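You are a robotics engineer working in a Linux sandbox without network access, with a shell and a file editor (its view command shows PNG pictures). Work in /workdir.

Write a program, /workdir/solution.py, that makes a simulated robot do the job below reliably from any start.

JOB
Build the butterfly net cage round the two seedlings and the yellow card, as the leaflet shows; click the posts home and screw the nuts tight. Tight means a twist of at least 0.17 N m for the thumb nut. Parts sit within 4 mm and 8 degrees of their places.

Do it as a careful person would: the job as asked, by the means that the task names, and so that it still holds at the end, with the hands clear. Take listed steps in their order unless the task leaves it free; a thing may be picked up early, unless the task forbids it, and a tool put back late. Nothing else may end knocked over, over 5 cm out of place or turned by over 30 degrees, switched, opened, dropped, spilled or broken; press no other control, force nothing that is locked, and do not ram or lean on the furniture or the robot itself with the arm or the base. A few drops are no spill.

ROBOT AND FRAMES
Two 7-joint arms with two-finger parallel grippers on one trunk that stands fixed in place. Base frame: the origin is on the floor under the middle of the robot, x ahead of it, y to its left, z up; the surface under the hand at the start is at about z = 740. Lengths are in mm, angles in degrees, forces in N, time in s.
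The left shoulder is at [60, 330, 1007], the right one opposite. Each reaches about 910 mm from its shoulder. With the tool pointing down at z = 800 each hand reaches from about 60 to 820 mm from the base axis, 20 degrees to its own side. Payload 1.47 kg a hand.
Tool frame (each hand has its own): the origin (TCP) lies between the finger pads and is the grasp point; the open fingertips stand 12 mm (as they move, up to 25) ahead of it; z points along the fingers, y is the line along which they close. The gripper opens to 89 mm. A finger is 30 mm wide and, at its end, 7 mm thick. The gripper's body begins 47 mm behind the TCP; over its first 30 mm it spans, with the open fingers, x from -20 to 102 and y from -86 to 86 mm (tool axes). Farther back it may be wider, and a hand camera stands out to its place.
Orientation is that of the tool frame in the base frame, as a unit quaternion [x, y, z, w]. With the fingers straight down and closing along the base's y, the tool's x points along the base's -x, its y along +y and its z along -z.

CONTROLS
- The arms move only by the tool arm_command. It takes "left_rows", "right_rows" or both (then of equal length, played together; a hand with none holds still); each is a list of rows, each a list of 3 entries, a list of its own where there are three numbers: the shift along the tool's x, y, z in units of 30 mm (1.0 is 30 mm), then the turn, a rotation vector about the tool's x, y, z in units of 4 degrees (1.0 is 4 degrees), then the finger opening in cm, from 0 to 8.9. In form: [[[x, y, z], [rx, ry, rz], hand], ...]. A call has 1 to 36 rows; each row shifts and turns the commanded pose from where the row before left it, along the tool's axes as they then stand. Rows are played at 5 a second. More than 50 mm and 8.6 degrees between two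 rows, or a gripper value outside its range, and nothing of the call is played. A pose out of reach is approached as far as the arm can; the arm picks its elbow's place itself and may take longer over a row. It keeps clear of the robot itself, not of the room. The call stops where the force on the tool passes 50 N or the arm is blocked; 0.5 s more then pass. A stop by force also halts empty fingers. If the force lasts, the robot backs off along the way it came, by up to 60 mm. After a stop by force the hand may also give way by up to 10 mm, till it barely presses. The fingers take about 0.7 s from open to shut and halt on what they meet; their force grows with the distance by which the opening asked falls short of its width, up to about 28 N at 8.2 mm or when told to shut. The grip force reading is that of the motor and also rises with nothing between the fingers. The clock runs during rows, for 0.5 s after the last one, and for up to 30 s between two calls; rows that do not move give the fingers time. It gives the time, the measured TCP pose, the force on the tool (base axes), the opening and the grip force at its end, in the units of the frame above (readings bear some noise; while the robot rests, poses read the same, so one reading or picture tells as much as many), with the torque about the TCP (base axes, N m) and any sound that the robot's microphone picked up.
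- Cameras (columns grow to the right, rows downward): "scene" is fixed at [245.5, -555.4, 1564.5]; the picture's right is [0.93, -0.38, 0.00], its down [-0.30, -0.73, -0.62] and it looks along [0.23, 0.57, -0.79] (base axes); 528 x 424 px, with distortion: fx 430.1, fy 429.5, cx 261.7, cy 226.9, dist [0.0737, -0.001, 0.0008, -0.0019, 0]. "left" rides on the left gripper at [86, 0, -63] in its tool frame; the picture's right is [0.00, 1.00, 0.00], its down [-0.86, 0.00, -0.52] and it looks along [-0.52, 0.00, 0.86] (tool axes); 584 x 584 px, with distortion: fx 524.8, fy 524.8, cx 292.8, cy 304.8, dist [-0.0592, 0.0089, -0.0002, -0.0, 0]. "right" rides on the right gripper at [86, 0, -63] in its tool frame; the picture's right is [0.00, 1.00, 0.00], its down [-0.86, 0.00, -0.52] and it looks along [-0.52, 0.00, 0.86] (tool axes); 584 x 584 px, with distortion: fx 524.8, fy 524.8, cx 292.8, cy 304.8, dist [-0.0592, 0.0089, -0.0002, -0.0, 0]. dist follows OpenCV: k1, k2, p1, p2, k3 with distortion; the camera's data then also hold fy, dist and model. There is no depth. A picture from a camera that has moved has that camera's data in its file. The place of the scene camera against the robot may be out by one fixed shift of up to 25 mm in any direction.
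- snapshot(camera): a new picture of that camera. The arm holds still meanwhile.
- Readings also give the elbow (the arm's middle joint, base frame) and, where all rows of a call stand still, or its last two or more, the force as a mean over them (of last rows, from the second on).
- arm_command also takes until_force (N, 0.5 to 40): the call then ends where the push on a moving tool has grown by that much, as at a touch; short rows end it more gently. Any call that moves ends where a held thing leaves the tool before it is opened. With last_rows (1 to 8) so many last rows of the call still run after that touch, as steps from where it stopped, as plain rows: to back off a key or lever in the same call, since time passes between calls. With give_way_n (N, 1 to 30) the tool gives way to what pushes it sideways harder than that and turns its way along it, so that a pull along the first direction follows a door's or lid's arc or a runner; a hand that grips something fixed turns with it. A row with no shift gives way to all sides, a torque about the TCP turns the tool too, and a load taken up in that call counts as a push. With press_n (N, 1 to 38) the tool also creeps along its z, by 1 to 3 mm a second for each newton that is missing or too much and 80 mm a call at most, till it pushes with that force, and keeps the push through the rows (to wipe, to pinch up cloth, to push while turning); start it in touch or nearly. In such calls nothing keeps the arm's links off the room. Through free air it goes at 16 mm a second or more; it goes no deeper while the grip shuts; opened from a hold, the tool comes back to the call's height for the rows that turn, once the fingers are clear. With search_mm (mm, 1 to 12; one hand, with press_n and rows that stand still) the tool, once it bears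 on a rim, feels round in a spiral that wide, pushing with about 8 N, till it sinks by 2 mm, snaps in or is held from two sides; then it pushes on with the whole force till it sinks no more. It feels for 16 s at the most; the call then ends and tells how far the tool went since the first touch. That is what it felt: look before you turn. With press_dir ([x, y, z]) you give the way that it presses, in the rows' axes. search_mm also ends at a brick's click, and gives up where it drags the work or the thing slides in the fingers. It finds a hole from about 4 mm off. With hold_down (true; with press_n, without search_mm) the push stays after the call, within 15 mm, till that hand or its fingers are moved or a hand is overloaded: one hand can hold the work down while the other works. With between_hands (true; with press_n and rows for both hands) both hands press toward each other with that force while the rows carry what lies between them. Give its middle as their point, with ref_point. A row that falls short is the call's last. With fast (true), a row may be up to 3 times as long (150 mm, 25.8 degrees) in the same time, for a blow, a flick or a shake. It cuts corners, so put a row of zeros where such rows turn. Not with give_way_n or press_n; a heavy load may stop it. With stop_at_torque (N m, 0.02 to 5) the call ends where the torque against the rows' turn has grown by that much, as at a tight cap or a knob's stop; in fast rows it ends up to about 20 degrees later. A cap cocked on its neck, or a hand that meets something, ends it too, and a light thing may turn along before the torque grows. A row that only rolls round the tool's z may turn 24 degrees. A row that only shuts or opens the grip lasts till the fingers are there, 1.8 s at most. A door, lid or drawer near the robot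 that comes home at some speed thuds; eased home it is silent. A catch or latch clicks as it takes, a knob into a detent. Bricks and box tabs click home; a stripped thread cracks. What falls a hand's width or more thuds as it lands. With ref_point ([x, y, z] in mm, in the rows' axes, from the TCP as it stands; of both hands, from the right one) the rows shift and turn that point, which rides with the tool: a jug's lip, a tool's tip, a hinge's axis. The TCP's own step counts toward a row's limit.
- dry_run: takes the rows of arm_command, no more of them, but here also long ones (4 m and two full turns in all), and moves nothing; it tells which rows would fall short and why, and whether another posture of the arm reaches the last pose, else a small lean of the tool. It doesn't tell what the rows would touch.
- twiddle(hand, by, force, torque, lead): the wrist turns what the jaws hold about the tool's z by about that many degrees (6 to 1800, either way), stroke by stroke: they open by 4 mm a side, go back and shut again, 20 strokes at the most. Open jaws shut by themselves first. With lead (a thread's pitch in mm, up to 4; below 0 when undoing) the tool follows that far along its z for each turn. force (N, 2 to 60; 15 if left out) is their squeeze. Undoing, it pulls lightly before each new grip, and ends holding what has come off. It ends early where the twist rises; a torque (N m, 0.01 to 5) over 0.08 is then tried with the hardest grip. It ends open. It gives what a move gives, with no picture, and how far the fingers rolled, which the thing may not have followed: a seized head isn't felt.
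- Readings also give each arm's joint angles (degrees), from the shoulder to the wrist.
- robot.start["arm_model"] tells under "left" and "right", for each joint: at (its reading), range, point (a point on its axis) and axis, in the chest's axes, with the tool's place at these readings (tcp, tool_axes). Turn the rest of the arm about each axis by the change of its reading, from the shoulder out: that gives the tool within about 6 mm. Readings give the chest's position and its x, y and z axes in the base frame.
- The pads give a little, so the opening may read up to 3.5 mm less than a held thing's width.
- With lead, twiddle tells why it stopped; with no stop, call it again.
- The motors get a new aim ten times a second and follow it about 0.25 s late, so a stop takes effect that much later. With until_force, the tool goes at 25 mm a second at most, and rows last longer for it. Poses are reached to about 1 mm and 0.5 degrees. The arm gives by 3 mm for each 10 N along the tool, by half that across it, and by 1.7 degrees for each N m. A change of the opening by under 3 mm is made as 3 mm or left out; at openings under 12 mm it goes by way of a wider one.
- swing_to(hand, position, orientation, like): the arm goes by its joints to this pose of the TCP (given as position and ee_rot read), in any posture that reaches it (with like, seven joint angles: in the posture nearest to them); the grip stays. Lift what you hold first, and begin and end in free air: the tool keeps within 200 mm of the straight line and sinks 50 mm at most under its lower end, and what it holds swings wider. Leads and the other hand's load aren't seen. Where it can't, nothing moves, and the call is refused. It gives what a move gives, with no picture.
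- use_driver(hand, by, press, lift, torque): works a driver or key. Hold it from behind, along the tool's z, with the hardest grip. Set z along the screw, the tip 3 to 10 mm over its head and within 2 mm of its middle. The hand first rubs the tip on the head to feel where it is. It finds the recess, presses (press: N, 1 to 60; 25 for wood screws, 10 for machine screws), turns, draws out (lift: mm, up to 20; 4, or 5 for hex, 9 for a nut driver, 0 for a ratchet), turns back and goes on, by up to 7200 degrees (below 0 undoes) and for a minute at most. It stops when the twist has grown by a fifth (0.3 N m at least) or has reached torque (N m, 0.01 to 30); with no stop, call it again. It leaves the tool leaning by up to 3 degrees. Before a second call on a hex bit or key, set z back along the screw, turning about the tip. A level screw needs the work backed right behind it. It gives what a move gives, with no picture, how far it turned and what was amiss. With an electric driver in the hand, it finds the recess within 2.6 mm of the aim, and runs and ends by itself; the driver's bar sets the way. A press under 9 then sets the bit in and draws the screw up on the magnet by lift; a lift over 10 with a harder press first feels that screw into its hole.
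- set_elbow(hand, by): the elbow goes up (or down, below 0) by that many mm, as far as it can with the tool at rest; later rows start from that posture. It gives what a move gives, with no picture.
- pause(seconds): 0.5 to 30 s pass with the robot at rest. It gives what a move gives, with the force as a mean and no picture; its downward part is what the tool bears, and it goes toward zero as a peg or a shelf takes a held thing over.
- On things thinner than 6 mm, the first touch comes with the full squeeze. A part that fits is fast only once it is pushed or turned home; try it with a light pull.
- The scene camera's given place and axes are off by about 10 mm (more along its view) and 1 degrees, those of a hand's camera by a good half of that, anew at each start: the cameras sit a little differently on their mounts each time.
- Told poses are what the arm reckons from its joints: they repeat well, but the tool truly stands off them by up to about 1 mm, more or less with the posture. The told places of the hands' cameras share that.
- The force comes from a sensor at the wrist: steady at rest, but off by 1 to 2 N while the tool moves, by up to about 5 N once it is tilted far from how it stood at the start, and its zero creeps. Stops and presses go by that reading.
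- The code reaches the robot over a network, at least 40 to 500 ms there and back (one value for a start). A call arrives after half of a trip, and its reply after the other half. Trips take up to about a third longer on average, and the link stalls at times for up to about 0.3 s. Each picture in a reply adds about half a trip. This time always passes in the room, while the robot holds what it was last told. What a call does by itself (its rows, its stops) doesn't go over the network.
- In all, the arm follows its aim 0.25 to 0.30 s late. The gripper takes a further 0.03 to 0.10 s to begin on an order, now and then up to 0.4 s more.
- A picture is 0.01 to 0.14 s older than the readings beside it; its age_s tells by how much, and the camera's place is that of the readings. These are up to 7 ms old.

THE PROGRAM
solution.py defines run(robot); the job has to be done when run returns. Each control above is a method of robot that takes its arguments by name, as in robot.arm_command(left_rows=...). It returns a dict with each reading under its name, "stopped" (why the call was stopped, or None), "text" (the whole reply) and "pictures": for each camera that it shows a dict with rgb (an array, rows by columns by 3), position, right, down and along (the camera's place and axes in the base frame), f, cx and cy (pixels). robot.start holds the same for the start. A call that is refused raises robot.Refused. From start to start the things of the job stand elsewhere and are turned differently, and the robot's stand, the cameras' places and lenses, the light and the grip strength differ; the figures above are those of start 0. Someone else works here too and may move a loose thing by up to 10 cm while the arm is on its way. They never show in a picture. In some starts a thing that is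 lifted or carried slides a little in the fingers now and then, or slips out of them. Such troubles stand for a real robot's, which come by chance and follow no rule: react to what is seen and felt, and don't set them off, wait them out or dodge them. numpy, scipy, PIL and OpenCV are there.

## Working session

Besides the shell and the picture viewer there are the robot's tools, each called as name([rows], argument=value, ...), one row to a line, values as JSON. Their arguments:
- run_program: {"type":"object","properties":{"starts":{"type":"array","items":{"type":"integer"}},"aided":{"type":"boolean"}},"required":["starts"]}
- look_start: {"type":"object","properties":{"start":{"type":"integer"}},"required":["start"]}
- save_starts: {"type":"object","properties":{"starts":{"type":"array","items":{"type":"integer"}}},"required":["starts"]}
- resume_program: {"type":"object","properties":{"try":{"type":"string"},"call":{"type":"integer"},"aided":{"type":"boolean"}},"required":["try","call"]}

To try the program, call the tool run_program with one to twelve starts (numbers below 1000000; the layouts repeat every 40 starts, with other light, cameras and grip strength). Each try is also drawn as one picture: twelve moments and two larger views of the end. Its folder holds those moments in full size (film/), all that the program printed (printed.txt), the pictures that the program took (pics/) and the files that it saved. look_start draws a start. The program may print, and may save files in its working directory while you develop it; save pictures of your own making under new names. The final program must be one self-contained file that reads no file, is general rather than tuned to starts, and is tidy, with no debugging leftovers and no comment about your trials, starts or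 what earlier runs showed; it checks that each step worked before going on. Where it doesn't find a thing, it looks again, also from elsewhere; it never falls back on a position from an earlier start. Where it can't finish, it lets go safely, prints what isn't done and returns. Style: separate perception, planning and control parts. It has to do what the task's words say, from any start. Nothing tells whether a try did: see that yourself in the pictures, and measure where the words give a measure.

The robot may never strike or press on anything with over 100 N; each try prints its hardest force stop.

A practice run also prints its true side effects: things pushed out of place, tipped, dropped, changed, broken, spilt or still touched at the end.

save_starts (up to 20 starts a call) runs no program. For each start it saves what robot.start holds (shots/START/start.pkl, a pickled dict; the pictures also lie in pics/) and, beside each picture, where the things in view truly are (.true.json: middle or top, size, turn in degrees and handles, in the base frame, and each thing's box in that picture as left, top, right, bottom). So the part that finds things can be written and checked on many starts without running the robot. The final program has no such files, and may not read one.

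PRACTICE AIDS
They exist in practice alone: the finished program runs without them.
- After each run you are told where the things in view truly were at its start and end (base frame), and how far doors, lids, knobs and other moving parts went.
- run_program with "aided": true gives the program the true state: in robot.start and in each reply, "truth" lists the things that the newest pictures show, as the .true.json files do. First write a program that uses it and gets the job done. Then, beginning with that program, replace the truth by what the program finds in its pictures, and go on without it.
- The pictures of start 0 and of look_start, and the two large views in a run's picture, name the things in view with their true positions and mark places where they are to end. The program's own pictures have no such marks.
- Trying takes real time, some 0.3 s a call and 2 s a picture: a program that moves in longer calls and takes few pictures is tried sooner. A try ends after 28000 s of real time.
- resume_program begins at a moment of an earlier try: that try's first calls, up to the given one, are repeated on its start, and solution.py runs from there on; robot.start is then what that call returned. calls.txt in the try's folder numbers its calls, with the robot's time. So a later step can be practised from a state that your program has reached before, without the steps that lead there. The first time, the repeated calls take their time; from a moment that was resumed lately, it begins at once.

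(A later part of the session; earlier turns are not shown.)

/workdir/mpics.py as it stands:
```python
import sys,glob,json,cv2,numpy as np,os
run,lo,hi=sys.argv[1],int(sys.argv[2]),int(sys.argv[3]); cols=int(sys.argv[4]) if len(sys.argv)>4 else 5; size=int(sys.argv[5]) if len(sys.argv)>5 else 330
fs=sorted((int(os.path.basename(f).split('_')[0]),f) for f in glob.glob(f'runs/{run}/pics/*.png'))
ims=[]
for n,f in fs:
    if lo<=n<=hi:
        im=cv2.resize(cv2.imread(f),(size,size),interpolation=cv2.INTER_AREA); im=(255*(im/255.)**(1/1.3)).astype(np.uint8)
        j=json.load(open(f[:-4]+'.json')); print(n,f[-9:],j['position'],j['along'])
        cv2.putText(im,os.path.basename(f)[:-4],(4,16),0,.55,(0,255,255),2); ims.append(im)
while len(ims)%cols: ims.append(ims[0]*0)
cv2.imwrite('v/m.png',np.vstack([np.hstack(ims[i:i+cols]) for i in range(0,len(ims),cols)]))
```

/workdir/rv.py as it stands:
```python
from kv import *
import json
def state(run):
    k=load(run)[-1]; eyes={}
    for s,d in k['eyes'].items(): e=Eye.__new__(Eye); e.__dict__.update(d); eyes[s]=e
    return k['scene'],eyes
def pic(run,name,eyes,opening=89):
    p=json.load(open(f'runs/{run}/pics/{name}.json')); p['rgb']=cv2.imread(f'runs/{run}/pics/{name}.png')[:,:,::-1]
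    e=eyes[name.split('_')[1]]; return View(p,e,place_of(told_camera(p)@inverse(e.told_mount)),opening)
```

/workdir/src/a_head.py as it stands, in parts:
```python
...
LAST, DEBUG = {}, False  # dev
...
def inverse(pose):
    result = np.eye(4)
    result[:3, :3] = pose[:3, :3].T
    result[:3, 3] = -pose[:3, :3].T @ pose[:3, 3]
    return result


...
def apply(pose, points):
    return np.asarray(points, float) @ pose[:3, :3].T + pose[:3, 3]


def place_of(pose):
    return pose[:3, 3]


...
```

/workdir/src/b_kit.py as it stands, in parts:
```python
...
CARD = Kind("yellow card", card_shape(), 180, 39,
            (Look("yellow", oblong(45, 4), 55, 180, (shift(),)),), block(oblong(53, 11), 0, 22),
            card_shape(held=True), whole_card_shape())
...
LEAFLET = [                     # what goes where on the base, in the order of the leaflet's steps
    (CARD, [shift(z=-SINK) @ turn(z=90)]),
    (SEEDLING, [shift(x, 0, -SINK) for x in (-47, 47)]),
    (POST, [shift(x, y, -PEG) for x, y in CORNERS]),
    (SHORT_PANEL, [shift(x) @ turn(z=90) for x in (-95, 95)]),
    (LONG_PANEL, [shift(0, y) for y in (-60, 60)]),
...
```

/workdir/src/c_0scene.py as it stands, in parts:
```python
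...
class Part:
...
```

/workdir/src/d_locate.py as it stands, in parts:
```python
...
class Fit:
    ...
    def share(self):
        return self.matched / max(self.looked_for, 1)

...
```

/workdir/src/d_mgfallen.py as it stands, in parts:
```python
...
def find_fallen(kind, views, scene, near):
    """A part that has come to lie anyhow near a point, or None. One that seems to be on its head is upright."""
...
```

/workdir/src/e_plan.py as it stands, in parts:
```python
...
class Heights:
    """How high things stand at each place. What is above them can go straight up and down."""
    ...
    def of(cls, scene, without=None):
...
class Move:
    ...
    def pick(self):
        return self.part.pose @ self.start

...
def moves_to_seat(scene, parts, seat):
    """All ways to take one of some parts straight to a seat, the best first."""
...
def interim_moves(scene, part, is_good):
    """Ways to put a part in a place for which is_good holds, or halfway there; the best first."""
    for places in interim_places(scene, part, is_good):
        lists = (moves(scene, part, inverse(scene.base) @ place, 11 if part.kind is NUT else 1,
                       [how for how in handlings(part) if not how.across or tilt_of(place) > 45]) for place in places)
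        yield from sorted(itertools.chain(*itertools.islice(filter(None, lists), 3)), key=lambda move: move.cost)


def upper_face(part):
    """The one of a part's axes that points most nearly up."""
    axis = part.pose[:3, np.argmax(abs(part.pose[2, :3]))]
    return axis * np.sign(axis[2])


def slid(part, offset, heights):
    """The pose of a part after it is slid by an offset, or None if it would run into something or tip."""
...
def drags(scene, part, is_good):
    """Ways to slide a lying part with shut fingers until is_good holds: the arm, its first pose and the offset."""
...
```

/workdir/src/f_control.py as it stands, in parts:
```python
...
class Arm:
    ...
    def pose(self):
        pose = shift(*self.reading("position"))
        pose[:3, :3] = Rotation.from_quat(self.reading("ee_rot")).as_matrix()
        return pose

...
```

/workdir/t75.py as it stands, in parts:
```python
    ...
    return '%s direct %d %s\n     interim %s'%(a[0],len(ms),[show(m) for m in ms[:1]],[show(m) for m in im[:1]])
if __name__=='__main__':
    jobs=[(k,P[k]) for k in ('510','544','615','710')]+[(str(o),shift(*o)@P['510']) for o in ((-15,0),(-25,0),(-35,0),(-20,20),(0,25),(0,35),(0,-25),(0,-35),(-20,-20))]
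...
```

View /workdir/v/m.png

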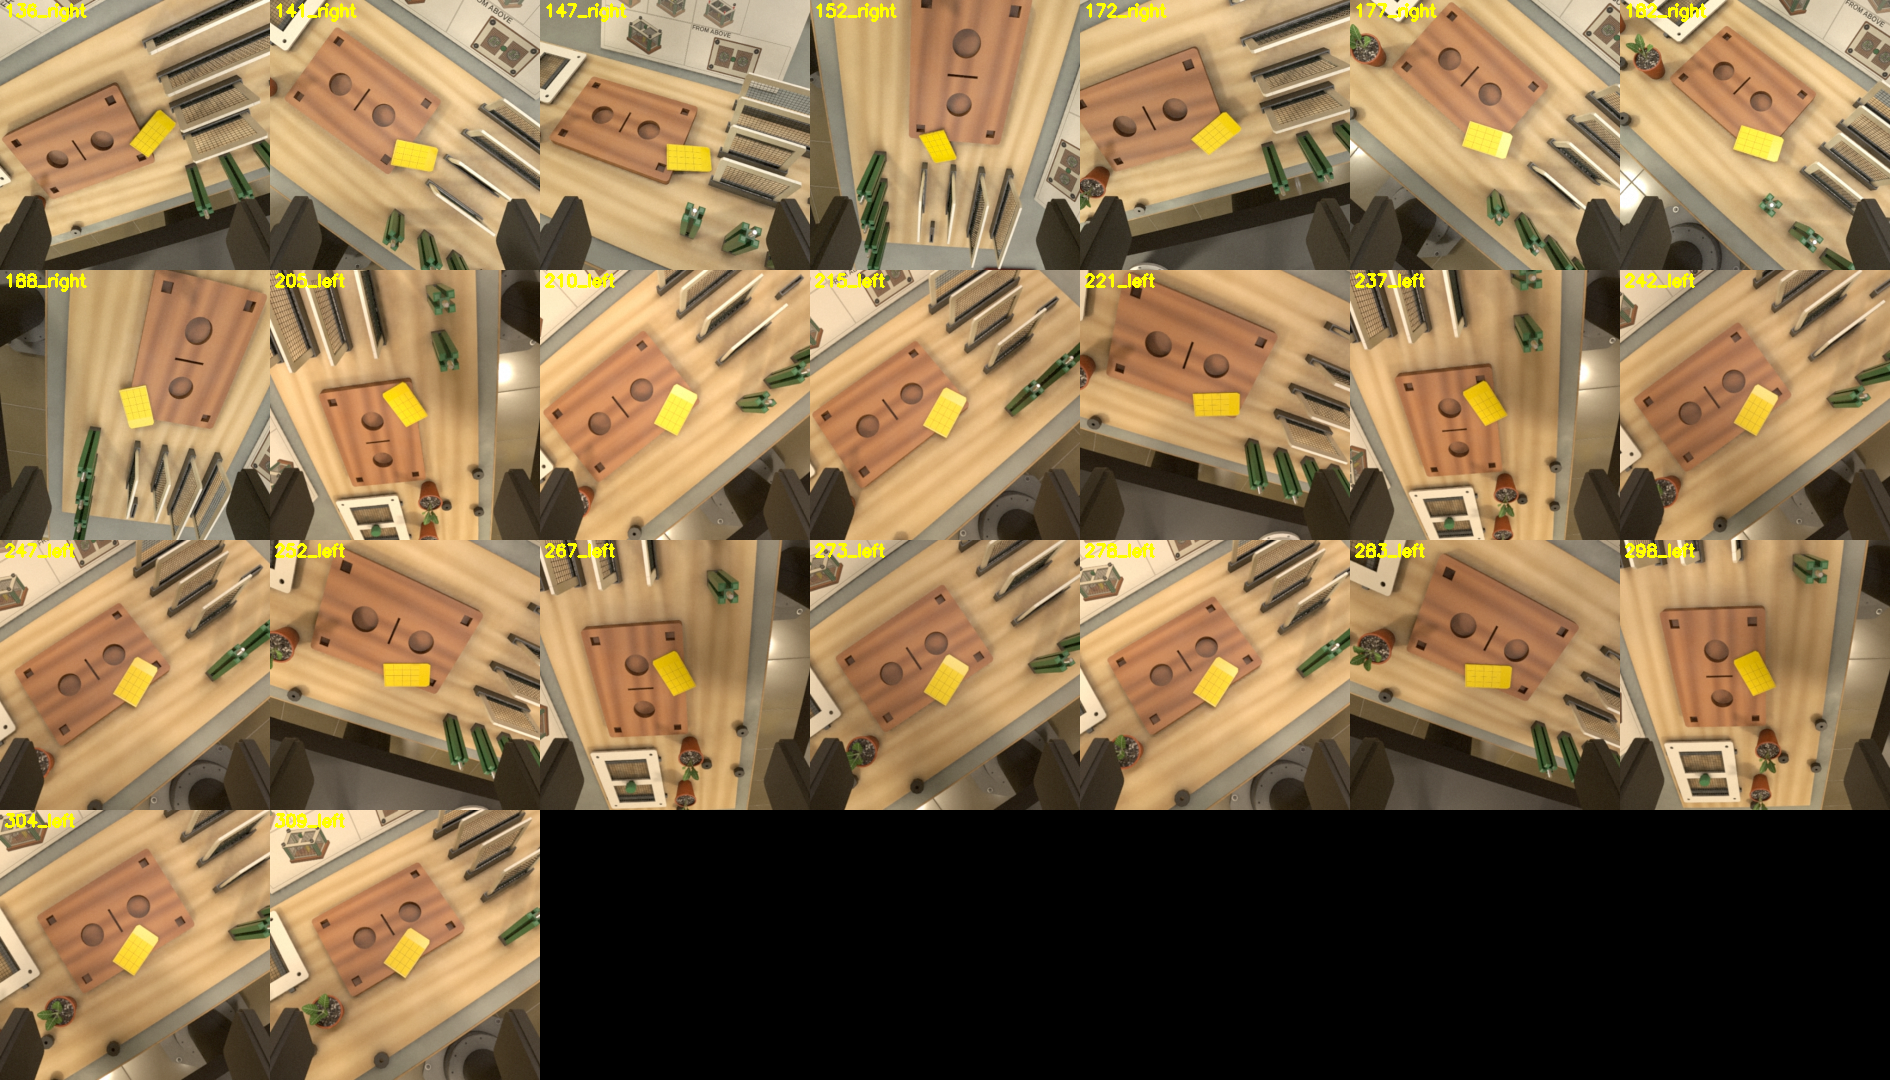

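```bash
cd /workdir && cat kv.py pl.py | head -60; sed -n 110,200p runs/070_start421/calls.txt | awk '{print $1,$4}' | tr '\n' ';'; cat src/d_mgfallen.py; cat src/c_0scene.py
```

```text
from pl import *
import pl
KINDS={k.name:k for k in NEEDED}
def scene_of(s):
    return Scene(rigid(s['base']),s['board'],[(KINDS[n].holder,p) for n,p in s['holders']],[Part(KINDS[n],p) for n,p in s['loose']],[(KINDS[n],p) for n,p in s['built']])
def load(run):
    K=pickle.load(open(sorted(glob.glob('runs/'+run+'/kept.pkl') or glob.glob('runs/'+run+'*/kept.pkl'))[0],'rb'))
    for k in K:
        v=View.__new__(View); v.__dict__.update(k['view']); v.rgb=cv2.imdecode(v.rgb,1); v._kept={}; v.eye=Eye.__new__(Eye); v.eye.__dict__.update(k['eye'])
        k['view']=v; k['scene']=scene_of(k['scene']); k['kind']=KINDS[k['kind']]
    return K
def shown(view,g=1.3,scale=1):
    im=cv2.resize(gam(view.rgb,g),None,fx=scale,fy=scale,interpolation=cv2.INTER_CUBIC); return mark(im,view,scale)
def mark(im,view,scale=1,good=(0,0,255)):
    k=0
    for T,seen in zip(LAST['traces'],LAST['seen']):
        m=LAST['misses'][k:k+len(T.points)]; k+=len(m)
        if T.view is view:
            for p,e in zip(T.project(seen),m): cv2.circle(im,tuple(np.int32(((p+.5)*scale-.5)*16)),24,good if abs(e)<1.2 else (255,0,255) if e<90 else (255,0,0),-1,cv2.LINE_AA,4)
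    return im
import pickle,glob,sys
src=''.join(open('src/'+f).read() for f in sorted(__import__('os').listdir('src')) if f[1]=='_')
DEBUG=False
exec(compile(src,'built','exec'))
from dd import *
np.set_printoptions(precision=2,suppress=True,linewidth=200)
def views(d):
    eyes={}
    for v in d['views']:
        if v['hand'] not in eyes: eyes[v['hand']]=Eye(v['pic'],v['tool'])
    out=[]
    for v in d['views']:
        w=View(v['pic'],eyes[v['hand']],v['tool'][:3,3],v['opening']); w.tag=v['tag']; w.hand=v['hand']; out.append(w)
    return out
def draw(view,traces,miss=None,scale=2,crop=None,g=1.3):
    im=cv2.resize(gam(view.rgb,g),None,fx=scale,fy=scale,interpolation=cv2.INTER_CUBIC)
    for t in traces:
        m=np.abs(np.sum((t.found-t.pixels)*t.across,1))+99*(t.strength<EDGE_SLOPE)
        for p,e in zip(t.pixels,m): cv2.circle(im,tuple(np.int32(((p+.5)*scale-.5)*16)),int(16*1.2),(0,255,255) if e<1 else (255,0,255),-1,cv2.LINE_AA,4)
    if crop:
        c=np.clip(np.vstack([t.pixels for t in traces if len(t.pixels)] or [[292,292]]).mean(0),crop,584-crop); x,y=np.int32(c*scale); r=int(crop*scale); im=im[y-r:y+r,x-r:x+r]
    return im
def cviews(r):
    d=data(r); V=views(d); C=pickle.load(open('cals.pkl','rb'))
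    for v in V: v.eye.mount,v.eye.white=C[r,v.hand]
    return d,V
def crop(v,p,mm=25,size=300,g=1.6):
    c=v.project(np.array(p,float)); z=apply(inverse(v.camera),p)[2]; s=size/(2*mm*524.8/z)
    M=np.array([[s,0,size/2-s*c[0]],[0,s,size/2-s*c[1]]]); return cv2.warpAffine(gam(v.rgb,g),M,(size,size),flags=cv2.INTER_CUBIC),M
def overlay(f,c,mm,size=330,g=1.4):
    ims=[];k=0;byview={}
    for T,seen in zip(f.traces,f.seen):
        m=f.misses[k:k+len(T.points)]; k+=len(m); v=T.view
        if id(v) not in byview: byview[id(v)]=crop(v,c,mm=mm,size=size,g=g)
        im,M=byview[id(v)]
        for p,e in zip(T.project(seen),m): cv2.circle(im,tuple(np.int32((M@[*p,1])*16)),22,(0,0,255) if abs(e)<1.2 else (255,0,255) if e<90 else (255,0,0),-1,cv2.LINE_AA,4)
    return [im for im,M in byview.values()]
110 dry_run;111 dry_run;112 arm_command;113 arm_command;114 arm_command;115 snapshot;116 dry_run;117 dry_run;118 arm_command;119 arm_command;120 snapshot;121 dry_run;122 dry_run;123 arm_command;124 arm_command;125 snapshot;126 dry_run;127 dry_run;128 arm_command;129 arm_command;130 snapshot;131 arm_command;132 swing_to;133 dry_run;134 arm_command;135 dry_run;136 arm_command;137 arm_command;138 arm_command;139 arm_command;140 arm_command;141 arm_command;142 dry_run;143 dry_run;144 arm_command;145 arm_command;146 snapshot;147 dry_run;148 dry_run;149 arm_command;150 arm_command;151 snapshot;152 dry_run;153 dry_run;154 arm_command;155 arm_command;156 snapshot;157 dry_run;158 dry_run;159 arm_command;160 arm_command;161 snapshot;162 arm_command;163 dry_run;164 arm_command;165 dry_run;166 arm_command;167 arm_command;168 arm_command;169 arm_command;170 dry_run;171 dry_run;172 arm_command;173 arm_command;174 arm_command;175 arm_command;176 snapshot;177 dry_run;178 dry_run;179 arm_command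;180 arm_command;181 snapshot;182 dry_run;183 dry_run;184 arm_command;185 arm_command;186 snapshot;187 dry_run;188 dry_run;189 arm_command;190 arm_command;191 snapshot;192 dry_run;193 arm_command;194 dry_run;195 arm_command;196 arm_command;197 arm_command;198 arm_command;199 dry_run;200 dry_run;

VOXEL, SEARCH_BOX = 3.0, np.array([240.0, 240.0, 90.0])         # half the size of the space that is searched
LOOK_ALIKES = {                                                 # turns that hardly change where a part's colour is
    CARD: [shift(), turn(y=180)],
    POST: [turn(y=flip) @ turn(z=roll) for flip in (0, 180) for roll in (0, 30, 60)],
    SHORT_PANEL: [shift(), turn(y=90)],
    LONG_PANEL: [shift()],
    ROOF: [shift()],
}


def standing_out(view, kind, scene):
    """Where a view shows narrow patches of a kind's colour. Known things and the table count less."""
    def painted(weight, points, value):
        return cv2.fillConvexPoly(weight, cv2.convexHull(np.int32(view.project(points))), value)

    tint = kind.shape.solids[0].tint
    marked = view.marked("pale" if tint == "white" else tint) * view.unhidden()
    weight = painted(np.full_like(marked, 0.5), np.vstack(np.linspace(scene.board, scene.board[[1, 2, 3, 0]], 30)), 1)
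    for shape, pose in scene.things():
        for solid in shape.solids:
            if (solid.tint or "green") == tint:
                painted(weight, apply(pose, solid.corners), 0.3)
    narrow = cv2.morphologyEx(marked, cv2.MORPH_TOPHAT, np.ones((27, 27) if kind in PANELS else (91, 91)))
    return narrow * cv2.erode(weight, np.ones((5, 5)))


class Cloud:
    """Where in the space near a point a kind's colour stands out in several views."""

    def __init__(self, kind, views, scene, near):
        self.corner = np.array([*near[:2] - SEARCH_BOX[:2], scene.board_height - BOARD_HEIGHT - VOXEL])
        self.size = np.int32(2 * SEARCH_BOX / VOXEL)
        points = np.moveaxis(np.indices(self.size, np.float32), 0, -1) * VOXEL + self.corner
        ground = blank_map()
        for top in (scene.board, scene.cage_top()):
            paint(ground, top, top[0, 2] - 1)
        self.values = np.mean([sample(standing_out(view, kind, scene), view.project(points)) for view in views], 0) ** 2
        self.values *= points[..., 2] > sample(ground, cells(points))
        self.peaks = points[self.values >= np.sort(self.values, None)[-3000]]
        edges = kind.whole_shape.edges[kind.whole_shape.tints == kind.whole_shape.solids[0].tint]
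        points, outward = np.moveaxis(edges[::len(edges) // 60 + 1, [0, 2]] - [kind.middle * UP, 0 * UP], 1, 0)
        self.coloured, self.bare = points - 2 * outward, points + 5 * outward

    def mean_at(self, values, points, places, turns):
        """The mean of some values at points of the part, for many places and turns of its middle."""
        moved = np.float32(points / VOXEL) @ np.float32(turns.inv().as_matrix())
        index = np.int32(moved + np.float32((places - self.corner) / VOXEL + 0.5)[:, None])
        return values[tuple(np.moveaxis(np.clip(index, 0, self.size - 1), -1, 0))].mean(1)

    def likely_poses(self, count):
        """Poses of the part's middle that suit the cloud: the best of many tries, improved step by step."""
        def scores():
            return (self.mean_at(values, self.coloured, places, turns)
                    - 0.6 * (grow == 1) * self.mean_at(values, self.bare, places, turns))

        def best_unlike(coarseness):
            order = np.argsort(-scores())[:5000]
            marks = np.round(np.hstack([places[order], 25 * abs(turns[order].as_matrix()[:, 2])]) / coarseness)
            return order[np.sort(np.unique(marks, axis=0, return_index=True)[1])]

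        chance = np.random.default_rng(0)
        turns = Rotation.from_quat(chance.normal(size=(150000, 4)))
        places = chance.choice(self.peaks, len(turns)) - turns.apply(chance.choice(self.coloured, len(turns)))
        for grow, kept, steps in ((3, 1500, (10, 8, 8, 6, 6)), (1, 600, (8, 6, 4, 4, 3)), (1, 100, (3, 2, 2, 1, 1))):
            blurred = ndimage.gaussian_filter(ndimage.maximum_filter(self.values, grow), 0.7)
            values = np.pad(blurred[1:-1, 1:-1, 1:-1], 1)
            best = best_unlike(5)[:kept]
            for step in steps:
                parents = np.repeat(best, 30)
                changes = chance.normal(0, step, (len(parents), 6)) * chance.random((len(parents), 1))
                places = places[parents] + changes[:, :3]
                turns = Rotation.from_rotvec(np.radians(changes[:, 3:])) * turns[parents]
                best = scores().reshape(-1, 30).argmax(1) + 30 * np.arange(len(best))
            places, turns = places[best], turns[best]
        return [shift(*places[k]) @ turn(*np.degrees(turns[k].as_rotvec())) for k in best_unlike(10)[:count]]


def fit_fallen(kind, views, scene, guess, without=None):
    """Fit a part in any attitude near a guess; returns its pose and the fit."""
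    middle = shift(*apply(guess, kind.middle * UP))
    fit = fit_shapes([(kind.whole_shape, guess)], views, middle, [6, 6, 6, 8, 8, 8], scene.things(without),
                     (8, 5, 3, 2, 2))
    return fit.move @ guess, fit


def find_fallen(kind, views, scene, near):
    """A part that has come to lie anyhow near a point, or None. One that seems to be on its head is upright."""
    def best_fit(middles):
        results = [fit_fallen(kind, views, scene, middle @ shift(z=-kind.middle)) for middle in middles]
        return max(((pose @ shift(z=kind.middle), fit) for pose, fit in results), key=lambda result: result[1].score)

    def is_new(middle):
        points = apply(middle, cloud.coloured)
        buried = points[:, 2] < [scene.ground(point) - 2 for point in points]
        return np.mean((depths(points, scene.parts()) > 0) | buried) < 0.25

    cloud = Cloud(kind, views, scene, near)
    guesses = [pose @ turn(y=180 * (kind in (*PANELS, ROOF) and tilt_of(pose) > 90))
               for pose in cloud.likely_poses(12) if is_new(pose)]
    if not guesses:
        return None
    middle, fit = best_fit(pose @ other for pose in (best_fit(guesses)[0], guesses[0]) for other in LOOK_ALIKES[kind])
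    LAST.update(fallen=fit)  # dev
    if kind in PANELS and tilt_of(middle) > 90:
        middle = middle @ turn(y=180)
    if fit.share > 0.62 and fit.matched > 70 and is_new(middle) and tilt_of(middle) < 172:
        return Part(kind, middle @ shift(z=-kind.middle))
    return None


# ======================================================================================
# The scene: what is known of the things on the table
# ======================================================================================

CELL, MAP_CORNER, MAP_SIZE = 2.0, np.array([100.0, -750.0]), (460, 760)     # maps are seen from above


def cells(points):
    """Column and row of points on a map."""
    return (np.asarray(points)[..., :2] - MAP_CORNER) / CELL


def blank_map(value=0.0):
    return np.full(MAP_SIZE[::-1], value, np.float32)


def paint(chart, points, value):
    cv2.fillConvexPoly(chart, cv2.convexHull(np.int32(np.round(cells(points) * 16))), float(value), shift=4)


def inside(corners, point):
    """How far inside an outline a point lies, seen from above."""
    return cv2.pointPolygonTest(np.float32(corners[:, :2]), (float(point[0]), float(point[1])), True)


def depths(points, things):
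    """How deep points lie in any of some shapes at their poses."""
    deepest = np.full(len(points), -np.inf)
    for shape, pose in things:
        local = apply(inverse(pose), points)
        for planes in (solid.planes for solid in shape.solids if solid.tint):
            deepest = np.maximum(deepest, -np.max(local @ planes[:, :3].T + planes[:, 3], 1))
    return deepest


def disc(radius):
    size = 2 * int(round(radius / CELL)) + 1
    return cv2.getStructuringElement(cv2.MORPH_ELLIPSE, (size, size))


@dataclass(eq=False)
class Part:
    kind: Kind
    pose: np.ndarray

    @property
    def middle(self):
        return apply(self.pose, [0, 0, self.kind.middle])


@dataclass
class Scene:
    base: np.ndarray
    board: np.ndarray = None                        # the corners of its top
    holders: list = field(default_factory=list)     # (shape, pose)
    loose: list = field(default_factory=list)       # parts that are still to be used
    built: list = field(default_factory=list)       # (kind, seat on the base)

    @property
    def board_height(self):
        return self.board[0, 2]

    def cage_top(self):
        """The corners of the level on the cage that a part can lie on."""
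        if any(kind is ROOF for kind, _ in self.built):
            return apply(self.base, level(oblong(218, 148), POST_BODY + ROOF_PLATE))
        return apply(self.base, level(oblong(230, 160), 0))

    def ground(self, point):
        if inside(self.cage_top(), point) > 0:
            return self.cage_top()[0, 2]
        return self.board_height - (BOARD_HEIGHT if inside(self.board, point) < 0 else 0)

    def cage(self):
        return [(BASE.shape, self.base)] + [(kind.shape, self.base @ seat) for kind, seat in self.built]

    def around_cage(self, without=None):
        return self.holders + [(part.kind.shape, part.pose) for part in self.loose if part is not without]

    def things(self, without=None):
        return self.cage() + self.around_cage(without)

    def without(self, part):
        return replace(self, loose=[other for other in self.loose if other is not part])

    def emptied(self, seat):
        return replace(self, built=[entry for entry in self.built if entry[1] is not seat])

    def parts(self):
        return replace(self, holders=[]).things()[1:]

    def has_room_for(self, part):
        """Whether a part could be where it seems to be. An empty holder looks much like a nut."""
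        return (depths(apply(part.pose, part.kind.shape.skin), self.parts()).max() < 1.5
                and (bool(part.kind.holder) or depths(part.middle[None], self.holders)[0] < -3))

    def free_levels(self, margin):
        """The heights at which parts may lie, each with a map of where: round the cage and on it."""
        around, on_cage = blank_map(), blank_map()
        paint(around, self.board, 1)
        around = cv2.dilate(around, disc(margin))
        paint(on_cage, self.cage_top(), 1)
        for chart, height in ((around, self.board_height), (on_cage, self.cage_top()[0, 2])):
            for shape, pose in replace(self, holders=[]).things():
                for corners in (apply(pose, solid.corners) for solid in shape.solids if solid.tint):
                    if chart is around or corners[:, 2].max() > height + 9:
                        paint(chart, corners, 0)
            yield height, chart
```

```bash
cd /workdir && nproc && cat > t77.py <<'EOF'
from rv import *
import time
from multiprocessing import Pool
S,eyes=state('071_start421')
S.loose=[p for p in S.loose if p.kind is not CARD]
seat=dict(LEAFLET)[CARD][0]
names=[f[:-4] for f in sorted(__import__('os').listdir('runs/070_start421/pics')) if f.endswith('png') and int(f[:3])>=136]
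groups=[names[i:i+4] for i in range(0,len(names),4)]
def show(m): return '%.1f %s %s z%s h%.0f off%s d%s sc%s w%s'%(m.cost,m.side,place_of(m.pick).round(),m.pick[:3,2],m.how.height,m.how.offsets[0],m.how.depth,m.how.scoop,m.how.wide)
def f(g):
    V=[pic('070_start421',n,eyes) for n in g]
    part=find_fallen(CARD,V,S,np.array([460,20,780.]))
    if part is None: return g[0],None,''
    sc=replace(S,loose=S.loose+[part]); t=time.time()
    ms=moves_to_seat(sc,[part],seat)
    good=lambda s,p:moves_to_seat(s,[p],seat)
    d=next(drags(sc,part,good),None)
    txt='%s %s mid %s up %s face %s local %s n=%d %s'%(g[0],LAST['fallen'].share.round(2),part.middle,part.pose[:3,2],upper_face(part),apply(inverse(S.base),part.middle),len(ms),[show(m) for m in ms[:1]])
    if d:
        end=slid(part,d[2],Heights.of(sc,part)); m2=good(S,Part(CARD,end))
        txt+='\n     drag %s -> %d %s'%(d[2],len(m2),show(m2[0]))
    im=list(itertools.islice(interim_moves(sc,part,good),1))
    txt+='\n     interim %s  %.0fs'%([show(m)+' '+str(place_of(m.target)) for m in im],time.time()-t)
    return g[0],part.pose,txt
if __name__=='__main__':
    print(S.base)
    R=Pool(4).map(f,groups)
    for r in R: print(r[2])
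    pickle.dump({r[0]:r[1] for r in R},open('p421.pkl','wb'))
EOF
time python3 t77.py
```

```text
2
[[ -0.    -1.     0.   514.47]
 [  1.    -0.     0.    80.53]
 [ -0.     0.     1.   767.54]
 [  0.     0.     0.     1.  ]]
136_right 0.89 mid [486.32 -52.47 763.98] up [-0.39  0.88  0.27] face [-0.05 -0.32  0.95] local [-132.93   28.5    -3.56] n=0 []
     drag [-42.43  42.43   0.  ] -> 15 6.1 right [409.  20. 784.] z[ 0.27 -0.65 -0.71] h78 off0.0 d13 sc45 w28
     interim ['12.1 left [478. -44. 793.] z[ 0.29 -0.32 -0.9 ] h53 off0 d1.3 sc0.0 w60 [-60.   29.    1.5]']  139s
172_right 0.99 mid [446.23 -12.76 769.76] up [-0.39  0.92  0.  ] face [-0.06 -0.03  1.  ] local [-93.11  68.49   2.22] n=0 []
     drag [ 9.57 23.1   0.  ] -> 2 10.8 right [420.  39. 784.] z[ 0.63 -0.32 -0.71] h78 off0.0 d13 sc45 w28
     interim ['10.9 right [445. -13. 792.] z[ 0.06  0.03 -1.  ] h39 off0 d1.3 sc0.0 w60 [64.   0.   1.5]']  62s
205_left 0.96 mid [448.16  10.92 769.78] up [-0.39  0.92 -0.02] face [-0.06 -0.01  1.  ] local [-69.44  66.49   2.24] n=0 []
     drag [ 0. 25.  0.] -> 9 6.7 right [413.  65. 784.] z[ 0.48 -0.52 -0.71] h78 off0.0 d13 sc45 w28
     interim ['10.8 right [447.  11. 792.] z[ 0.06  0.01 -1.  ] h39 off0 d1.3 sc0.0 w60 [64.   0.   1.5]']  65s
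237_left 0.96 mid [448.99  34.17 769.8 ] up [-0.39  0.92 -0.02] face [-0.06 -0.01  1.  ] local [-46.19  65.61   2.26] n=0 []
     drag [ 0. 25.  0.] -> 5 7.2 left [413.  88. 784.] z[ 0.48 -0.52 -0.71] h78 off0.0 d13 sc45 w28
     interim ['10.8 right [448.  34. 792.] z[ 0.06  0.01 -1.  ] h39 off0 d1.3 sc0.0 w60 [64.   0.   1.5]']  63s
267_left 0.98 mid [449.7   57.   769.57] up [-0.39  0.92 -0.02] face [-0.06 -0.01  1.  ] local [-23.37  64.84   2.04] n=0 []
     drag [ 0. 25.  0.] -> 1 8.8 left [414. 111. 784.] z[ 0.48 -0.52 -0.71] h78 off0.0 d13 sc45 w28
     interim ['10.8 right [448.  57. 792.] z[ 0.06  0.01 -1.  ] h39 off0 d1.3 sc0.0 w60 [64.   0.   1.5]']  64s
298_left 0.99 mid [450.48  80.11 769.46] up [-0.4   0.92 -0.02] face [-0.06 -0.01  1.  ] local [-0.25 63.99  1.92] n=0 []
     drag [ 0. 25.  0.] -> 1 10.9 left [415. 134. 784.] z[ 0.49 -0.51 -0.71] h78 off0.0 d13 sc45 w28
     interim ['11.3 right [449.  80. 792.] z[ 0.06  0.01 -1.  ] h39 off0 d1.3 sc0.0 w60 [64.   0.   1.5]']  62s
329_left 0.99 mid [442.31 102.4  769.72] up [-0.4   0.92 -0.02] face [-0.07 -0.01  1.  ] local [22.06 72.1   2.18] n=0 []
     drag [ 0. 25.  0.] -> 1 12.6 left [415. 160. 784.] z[ 0.63 -0.31 -0.71] h78 off0.0 d13 sc45 w28
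     interim ['10.8 right [446.  89. 792.] z[ 0.07  0.01 -1.  ] h25 off0 d1.3 sc0.0 w60 [64.   0.   1.5]']  60s
360_left 1.0 mid [442.87 126.29 769.24] up [-0.4   0.92 -0.01] face [-0.07 -0.01  1.  ] local [45.94 71.48  1.7 ] n=0 []
     drag [ -0. -25.   0.] -> 2 6.9 left [407. 130. 784.] z[ 0.49 -0.51 -0.71] h78 off0.0 d13 sc45 w28
     interim ['12.3 left [441. 126. 792.] z[ 0.07  0.01 -1.  ] h39 off0 d1.3 sc0.0 w60 [ 64.  -30.    1.5]']  52s
390_left 0.98 mid [443.38 101.08 769.55] up [-0.4   0.92 -0.01] face [-0.06 -0.01  1.  ] local [20.73 71.04  2.01] n=0 []
     drag [ 0. 25.  0.] -> 1 14.1 left [417. 159. 784.] z[ 0.63 -0.32 -0.71] h78 off0.0 d13 sc45 w28
     interim ['10.8 right [442. 101. 792.] z[ 0.06  0.01 -1.  ] h39 off0 d1.3 sc0.0 w60 [64.   0.   1.5]']  53s
421_left 0.98 mid [444.49  77.62 769.37] up [-0.4   0.92 -0.01] face [-0.07 -0.01  1.  ] local [-2.73 69.98  1.83] n=0 []
     drag [ 0. 25.  0.] -> 2 7.4 left [409. 132. 784.] z[ 0.49 -0.51 -0.71] h78 off0.0 d13 sc45 w28
     interim ['10.8 right [443.  77. 792.] z[ 0.07  0.01 -1.  ] h39 off0 d1.3 sc0.0 w60 [64.   0.   1.5]']  55s
451_left 0.98 mid [445.31  52.75 769.56] up [-0.39  0.92 -0.02] face [-0.07 -0.01  1.  ] local [-27.6   69.24   2.02] n=0 []
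     drag [ 0. 25.  0.] -> 2 6.8 left [410. 107. 784.] z[ 0.48 -0.52 -0.71] h78 off0.0 d13 sc45 w28
     interim ['10.8 right [444.  53. 792.] z[ 0.07  0.01 -1.  ] h39 off0 d1.3 sc0.0 w60 [64.   0.   1.5]']  56s
481_left 0.97 mid [446.65  27.67 769.47] up [-0.39  0.92 -0.02] face [-0.07 -0.01  1.  ] local [-52.68  67.95   1.93] n=0 []
     drag [ 0. 25.  0.] -> 5 6.1 right [412.  82. 784.] z[ 0.28 -0.65 -0.71] h78 off0.0 d13 sc45 w28
     interim ['10.8 right [445.  27. 792.] z[ 0.07  0.01 -1.  ] h39 off0 d1.3 sc0.0 w60 [64.   0.   1.5]']  37s
511_left 0.97 mid [447.01   4.17 769.66] up [-0.4   0.92 -0.02] face [-0.06 -0.    1.  ] local [-76.18  67.66   2.12] n=0 []
     drag [ 0. 25.  0.] -> 13 6.1 right [412.  59. 784.] z[ 0.28 -0.65 -0.71] h78 off0.0 d13 sc45 w28
     interim ['10.9 right [446.   4. 792.] z[ 0.06  0.   -1.  ] h39 off0 d1.3 sc0.0 w60 [64.   0.   1.5]']  41s
543_right 0.97 mid [446.15 -19.44 769.9 ] up [-0.4   0.92  0.01] face [-0.05 -0.03  1.  ] local [-99.79  68.59   2.36] n=3 ['10.2 right [419.  13. 784.] z[ 0.67 -0.29 -0.68] h78 off0.0 d13 sc45 w28']
     drag [ 9.57 23.1   0.  ] -> 2 10.8 right [420.  32. 784.] z[ 0.63 -0.32 -0.71] h78 off0.0 d13 sc45 w28
     interim ['10.3 right [419.  13. 784.] z[ 0.67 -0.29 -0.68] h78 off0.0 d13 sc45 w28 [-365.37   26.55  -18.01]']  25s
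real	4m10.317s
user	7m51.106s
sys	0m5.965s
```

```bash
cd /workdir && python3 mpics.py 070_start423 423 536 5 380 >/dev/null; sed -n 380,486p runs/070_start423/calls.txt | awk '{print $1,$4}' | tr '\n' ';'
```

```text
380 dry_run;381 dry_run;382 arm_command;383 arm_command;384 snapshot;385 dry_run;386 arm_command;387 dry_run;388 arm_command;389 arm_command;390 arm_command;391 arm_command;392 arm_command;393 arm_command;394 arm_command;395 arm_command;396 arm_command;397 arm_command;398 arm_command;399 arm_command;400 arm_command;401 arm_command;402 dry_run;403 arm_command;404 arm_command;405 arm_command;406 dry_run;407 dry_run;408 arm_command;409 arm_command;410 arm_command;411 snapshot;412 dry_run;413 dry_run;414 arm_command;415 arm_command;416 snapshot;417 dry_run;418 dry_run;419 arm_command;420 arm_command;421 snapshot;422 dry_run;423 dry_run;424 arm_command;425 arm_command;426 snapshot;427 arm_command;428 dry_run;429 dry_run;430 arm_command;431 arm_command;432 snapshot;433 dry_run;434 dry_run;435 arm_command;436 arm_command;437 snapshot;438 arm_command;439 dry_run;440 dry_run;441 arm_command;442 arm_command;443 snapshot;444 dry_run;445 dry_run;446 arm_command;447 arm_command;448 snapshot;449 arm_command;450 swing_to;451 dry_run;452 dry_run;453 arm_command;454 arm_command;455 snapshot;456 dry_run;457 dry_run;458 arm_command;459 arm_command;460 snapshot;461 arm_command;462 dry_run;463 dry_run;464 arm_command;465 arm_command;466 swing_to;467 arm_command;468 arm_command;469 snapshot;470 dry_run;471 dry_run;472 arm_command;473 arm_command;474 snapshot;475 arm_command;476 dry_run;477 dry_run;478 arm_command;479 arm_command;480 snapshot;481 dry_run;482 dry_run;483 arm_command;484 arm_command;485 snapshot;486 arm_command;
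```

View /workdir/v/m.png

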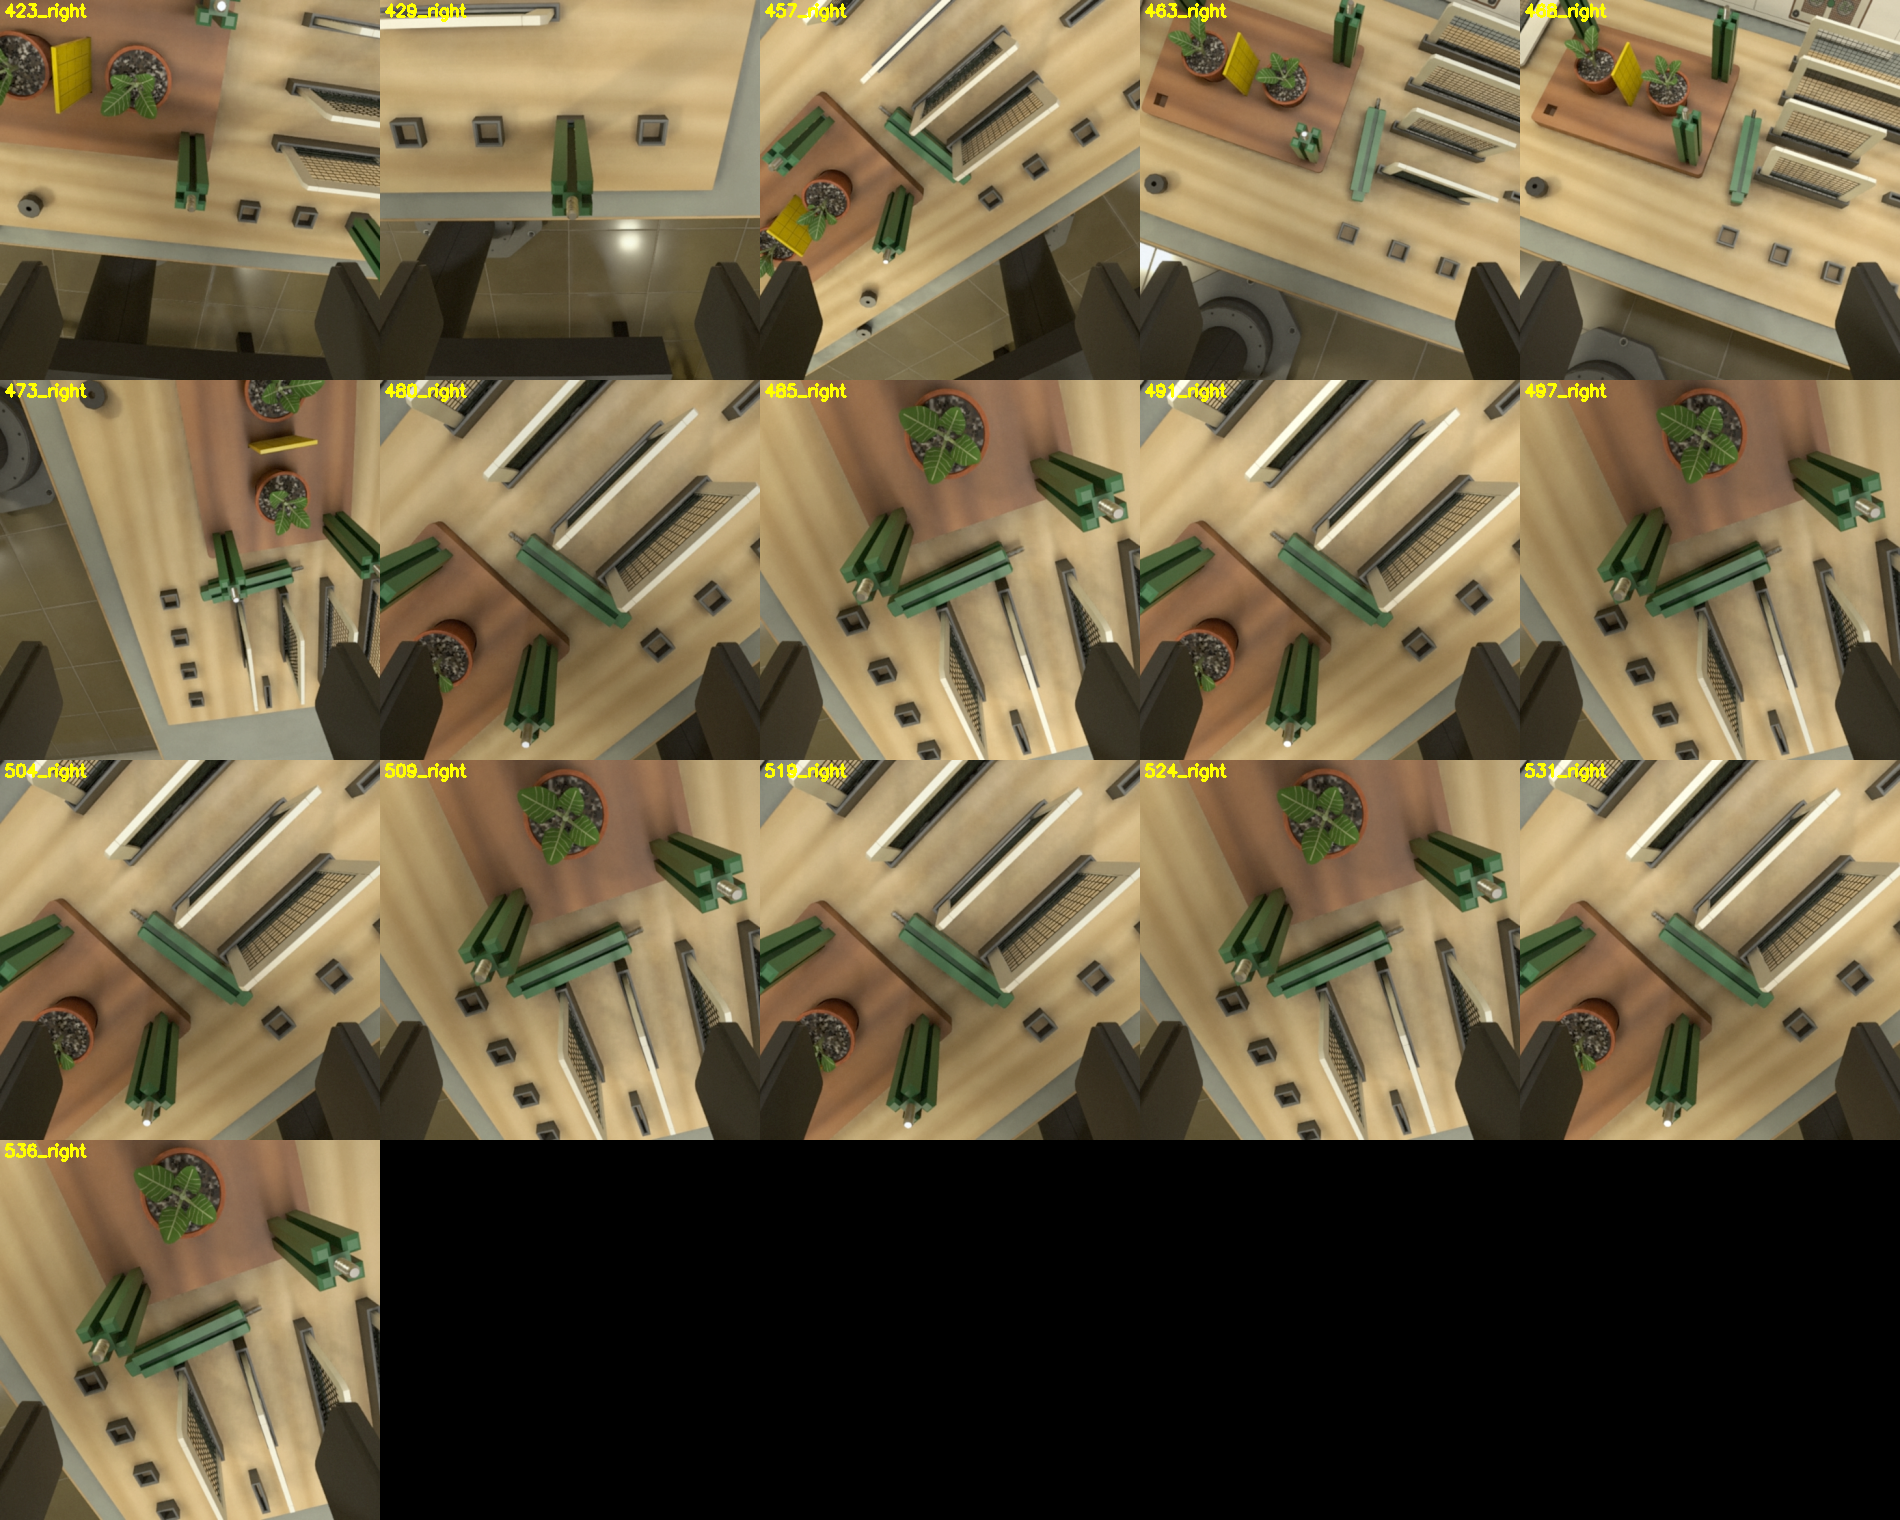

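```bash
cd /workdir && grep -H "take yellow card.*\] .*\] [0-9]" runs/*/log.txt | cut -c1-150 | head -30; echo; grep -H "take corner post.*\] .*\] [0-9]" runs/*/log.txt | cut -c1-150 | head -30; echo;  grep -H " drag " runs/*/log.txt | cut -c1-120 | head -20; echo; grep -c "left the tool" runs/0[4-7]*/printed.txt | grep -v ":0"
```

```text
runs/051_start252/log.txt:#136 t207 take yellow card right 4.50 [ 538.9 -296.3  776.6] -113.89 [ 64.2 -27.1   0. ] 78.00 13 0 3 0.01
runs/051_start253/log.txt:#187 t345 take yellow card left 5.20 [470.3  -8.2 784.8] 89.19 [ -2.5 -45.3   0. ] 78.00 13 45 3 0.00
runs/051_start253/log.txt:#218 t414 take yellow card right 9.60 [469.7 -18.  784.7] -90.71 [ -3.1 -45.5   0. ] 78.00 13 45 3 0.00
runs/051_start255/log.txt:#127 t200 take yellow card right 10.60 [529.3  59.7 792. ] -176.37 [-1.1 -0.2  0. ] 66 1.30 0.00 45 90.00
runs/051_start255/log.txt:#168 t304 take yellow card left 8.30 [444.5 224.2 783.9] 159.93 [-42.3  15.4   0. ] 78.00 13 45 3 0.00
runs/051_start255/log.txt:#195 t352 take yellow card left 9.20 [483.3 225.3 784.4] 179.46 [-45.1  -1.5   0. ] 78.00 13 45 3 0.00
runs/051_start256/log.txt:#133 t182 take yellow card right 10.70 [542.6   1.4 791.8] 176.25 [-0.5 -0.2  0. ] 25 1.30 0.00 45 90.00
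runs/051_start256/log.txt:#154 t276 take yellow card right 10.70 [570.2  -1.6 791.6] 176.42 [ 1.3 -0.6  0. ] 53 1.30 0.00 45 90.00
runs/051_start256/log.txt:#197 t370 take yellow card left 8.30 [544.3 174.4 784. ] 179.97 [-45.   0.   0.] 78.00 13 45 3 0.00
runs/051_start256/log.txt:#227 t419 take yellow card left 9.30 [552.6 175.5 785.3] -161.03 [-43.1 -18.    0. ] 78.00 13 45 3 0.00
runs/051_start258/log.txt:#142 t277 take yellow card left 12.50 [397.1  21.7 778.2] -152.51 [-9.8 15.2  0. ] 66 1.30 0.00 45 90.00
runs/051_start258/log.txt:#183 t363 take yellow card left 6.30 [544.5 273.3 784. ] 179.77 [-45.    0.2   0. ] 78.00 13 45 3 0.00
runs/051_start258/log.txt:#211 t420 take yellow card left 7.80 [564.1 273.  784.6] -161.27 [-42.2 -16.    0. ] 78.00 13 45 3 0.00
runs/052_start253/log.txt:#258 t492 take yellow card left 13.30 [638.   54.6 784.7] -177.01 [-45.1  -1.1   0. ] 78.00 13 45 3 0.00
runs/052_start253/log.txt:#278 t542 take yellow card right 11.00 [667.7  25.  785.2] -142.94 [-36.2 -28.6   0. ] 74.00 13 45 3 0.00
runs/052_start255/log.txt:#136 t204 take yellow card right 13.70 [542.2  36.8 796.9] -179.77 [ -0.3 -21.3   0. ] 12 1.30 0.00 45 90.00
runs/052_start255/log.txt:#174 t306 take yellow card left 8.30 [444.1 224.3 784. ] 159.95 [-42.3  15.4   0. ] 78.00 13 45 3 0.00
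runs/052_start255/log.txt:#247 t429 take yellow card left 7.20 [485.8 225.7 785.2] 178.69 [-45.8  -1.9   0. ] 78.00 13 45 3 0.00
runs/052_start255/log.txt:#287 t496 take yellow card left 12.50 [511.5 225.4 784.8] 158.89 [-42.7  13.9   0. ] 78.00 13 45 3 0.00
runs/052_start256/log.txt:#127 t180 take yellow card right 13.80 [589.1  58.8 798.4] -179.30 [ -1.  -20.5   0. ] 12 1.30 0.00 45 90.00
runs/052_start256/log.txt:#173 t302 take yellow card left 8.30 [514.1 174.2 783.9] 179.97 [-45.   0.   0.] 78.00 13 45 3 0.00

runs/049_start243/log.txt:#399 t667 take corner post right 1.90 [ 524.  -297.8  777.4] -133.88 [ 37.6 -36.2   0. ] 75 7 0.00 22 0.01
runs/051_start252/log.txt:#388 t617 take corner post right 0.10 [ 480.3 -303.6  833.9] 179.66 [14.3  0.5 -0. ] 111.50 52 0.00 22 0.00
runs/051_start254/log.txt:#482 t949 take corner post left 5.40 [446.1 -11.3 800.7] -177.68 [  0.7 -24.9   0. ] 40 6 0.00 22 90.00
runs/051_start254/log.txt:#515 t1010 take corner post left 2.90 [441.9 -11.3 798. ] -170.74 [ 0.5  0.  -0. ] 40 6 0.00 22 90.00
runs/051_start254/log.txt:#526 t1028 take corner post left 5.40 [445.8 -10.2 800.4] -170.86 [  4.  -24.5   0. ] 40 6 0.00 22 90.00
runs/051_start254/log.txt:#567 t1099 take corner post right 1.70 [353.7  -2.4 776.8] -90.00 [52.  0. -0.] 55 7 0.00 22 0.00
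runs/051_start256/log.txt:#881 t1313 take corner post right 1.60 [353.3  25.4 777.1] -179.76 [ -0.2 -52.    0. ] 55 7 0.00 22 0.00

runs/051_start253/log.txt:#128 t207 drag left [12.5 21.7  0. ] 139.81 [ 0. -0.  0.]
runs/051_start253/log.txt:#158 t299 drag left [ 0. 25.  0.] 141.99 [ 0. -0.  0.]
runs/051_start259/log.txt:#640 t954 drag right [ 34.6 -20.    0. ] 110.24 [ 0. -0.  0.]
runs/052_start253/log.txt:#135 t213 drag left [40.  0.  0.] 143.84 [ 0. -0.  0.]
runs/052_start253/log.txt:#166 t298 drag left [ 0. 25.  0.] 145.67 [ 0. -0.  0.]
runs/052_start253/log.txt:#196 t363 drag left [ 0. 25.  0.] 147.25 [ 0. -0.  0.]
runs/052_start253/log.txt:#226 t430 drag left [ 0. 25.  0.] 148.87 [ 0. -0.  0.]
runs/052_start255/log.txt:#185 t323 drag left [-25.   0.   0.] 160.19 [ 0. -0.  0.]
runs/052_start255/log.txt:#214 t368 drag left [25.  0.  0.] 159.06 [ 0. -0.  0.]
runs/052_start255/log.txt:#258 t453 drag left [25.  0.  0.] 160.26 [ 0. -0.  0.]
runs/053_start267/log.txt:#347 t632 drag left [25.  0.  0.] 141.61 [ 0. -0.  0.]
runs/068_start401/log.txt:#23 t698 drag right [-9.6 23.1  0. ] -114.40 [ 0. -0.  0.]
runs/068_start401/log.txt:#110 t868 drag left [ -9.6 -23.1   0. ] 103.06 [ 0. -0.  0.]
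runs/068_start401/log.txt:#139 t961 drag left [-17.7 -17.7   0. ] 101.51 [ 0. -0.  0.]
runs/068_start401/log.txt:#169 t1041 drag left [-15.3 -37.    0. ] 101.27 [ 0. -0.  0.]

runs/041_start163/printed.txt:1
runs/041_start185/printed.txt:1
runs/045_start192/printed.txt:1
runs/049_start240/printed.txt:1
runs/053_start267/printed.txt:3
runs/053_start284/printed.txt:1
runs/056_start308/printed.txt:1
runs/056_start339/printed.txt:1
runs/066_start401/printed.txt:1
runs/066_start402/printed.txt:1
runs/066_start408/printed.txt:1
runs/066_start409/printed.txt:3
runs/068_start401/printed.txt:1
runs/069_start409/printed.txt:1
runs/070_start415/printed.txt:1
runs/070_start417/printed.txt:2
runs/070_start421/printed.txt:1
runs/070_start423/printed.txt:2
```

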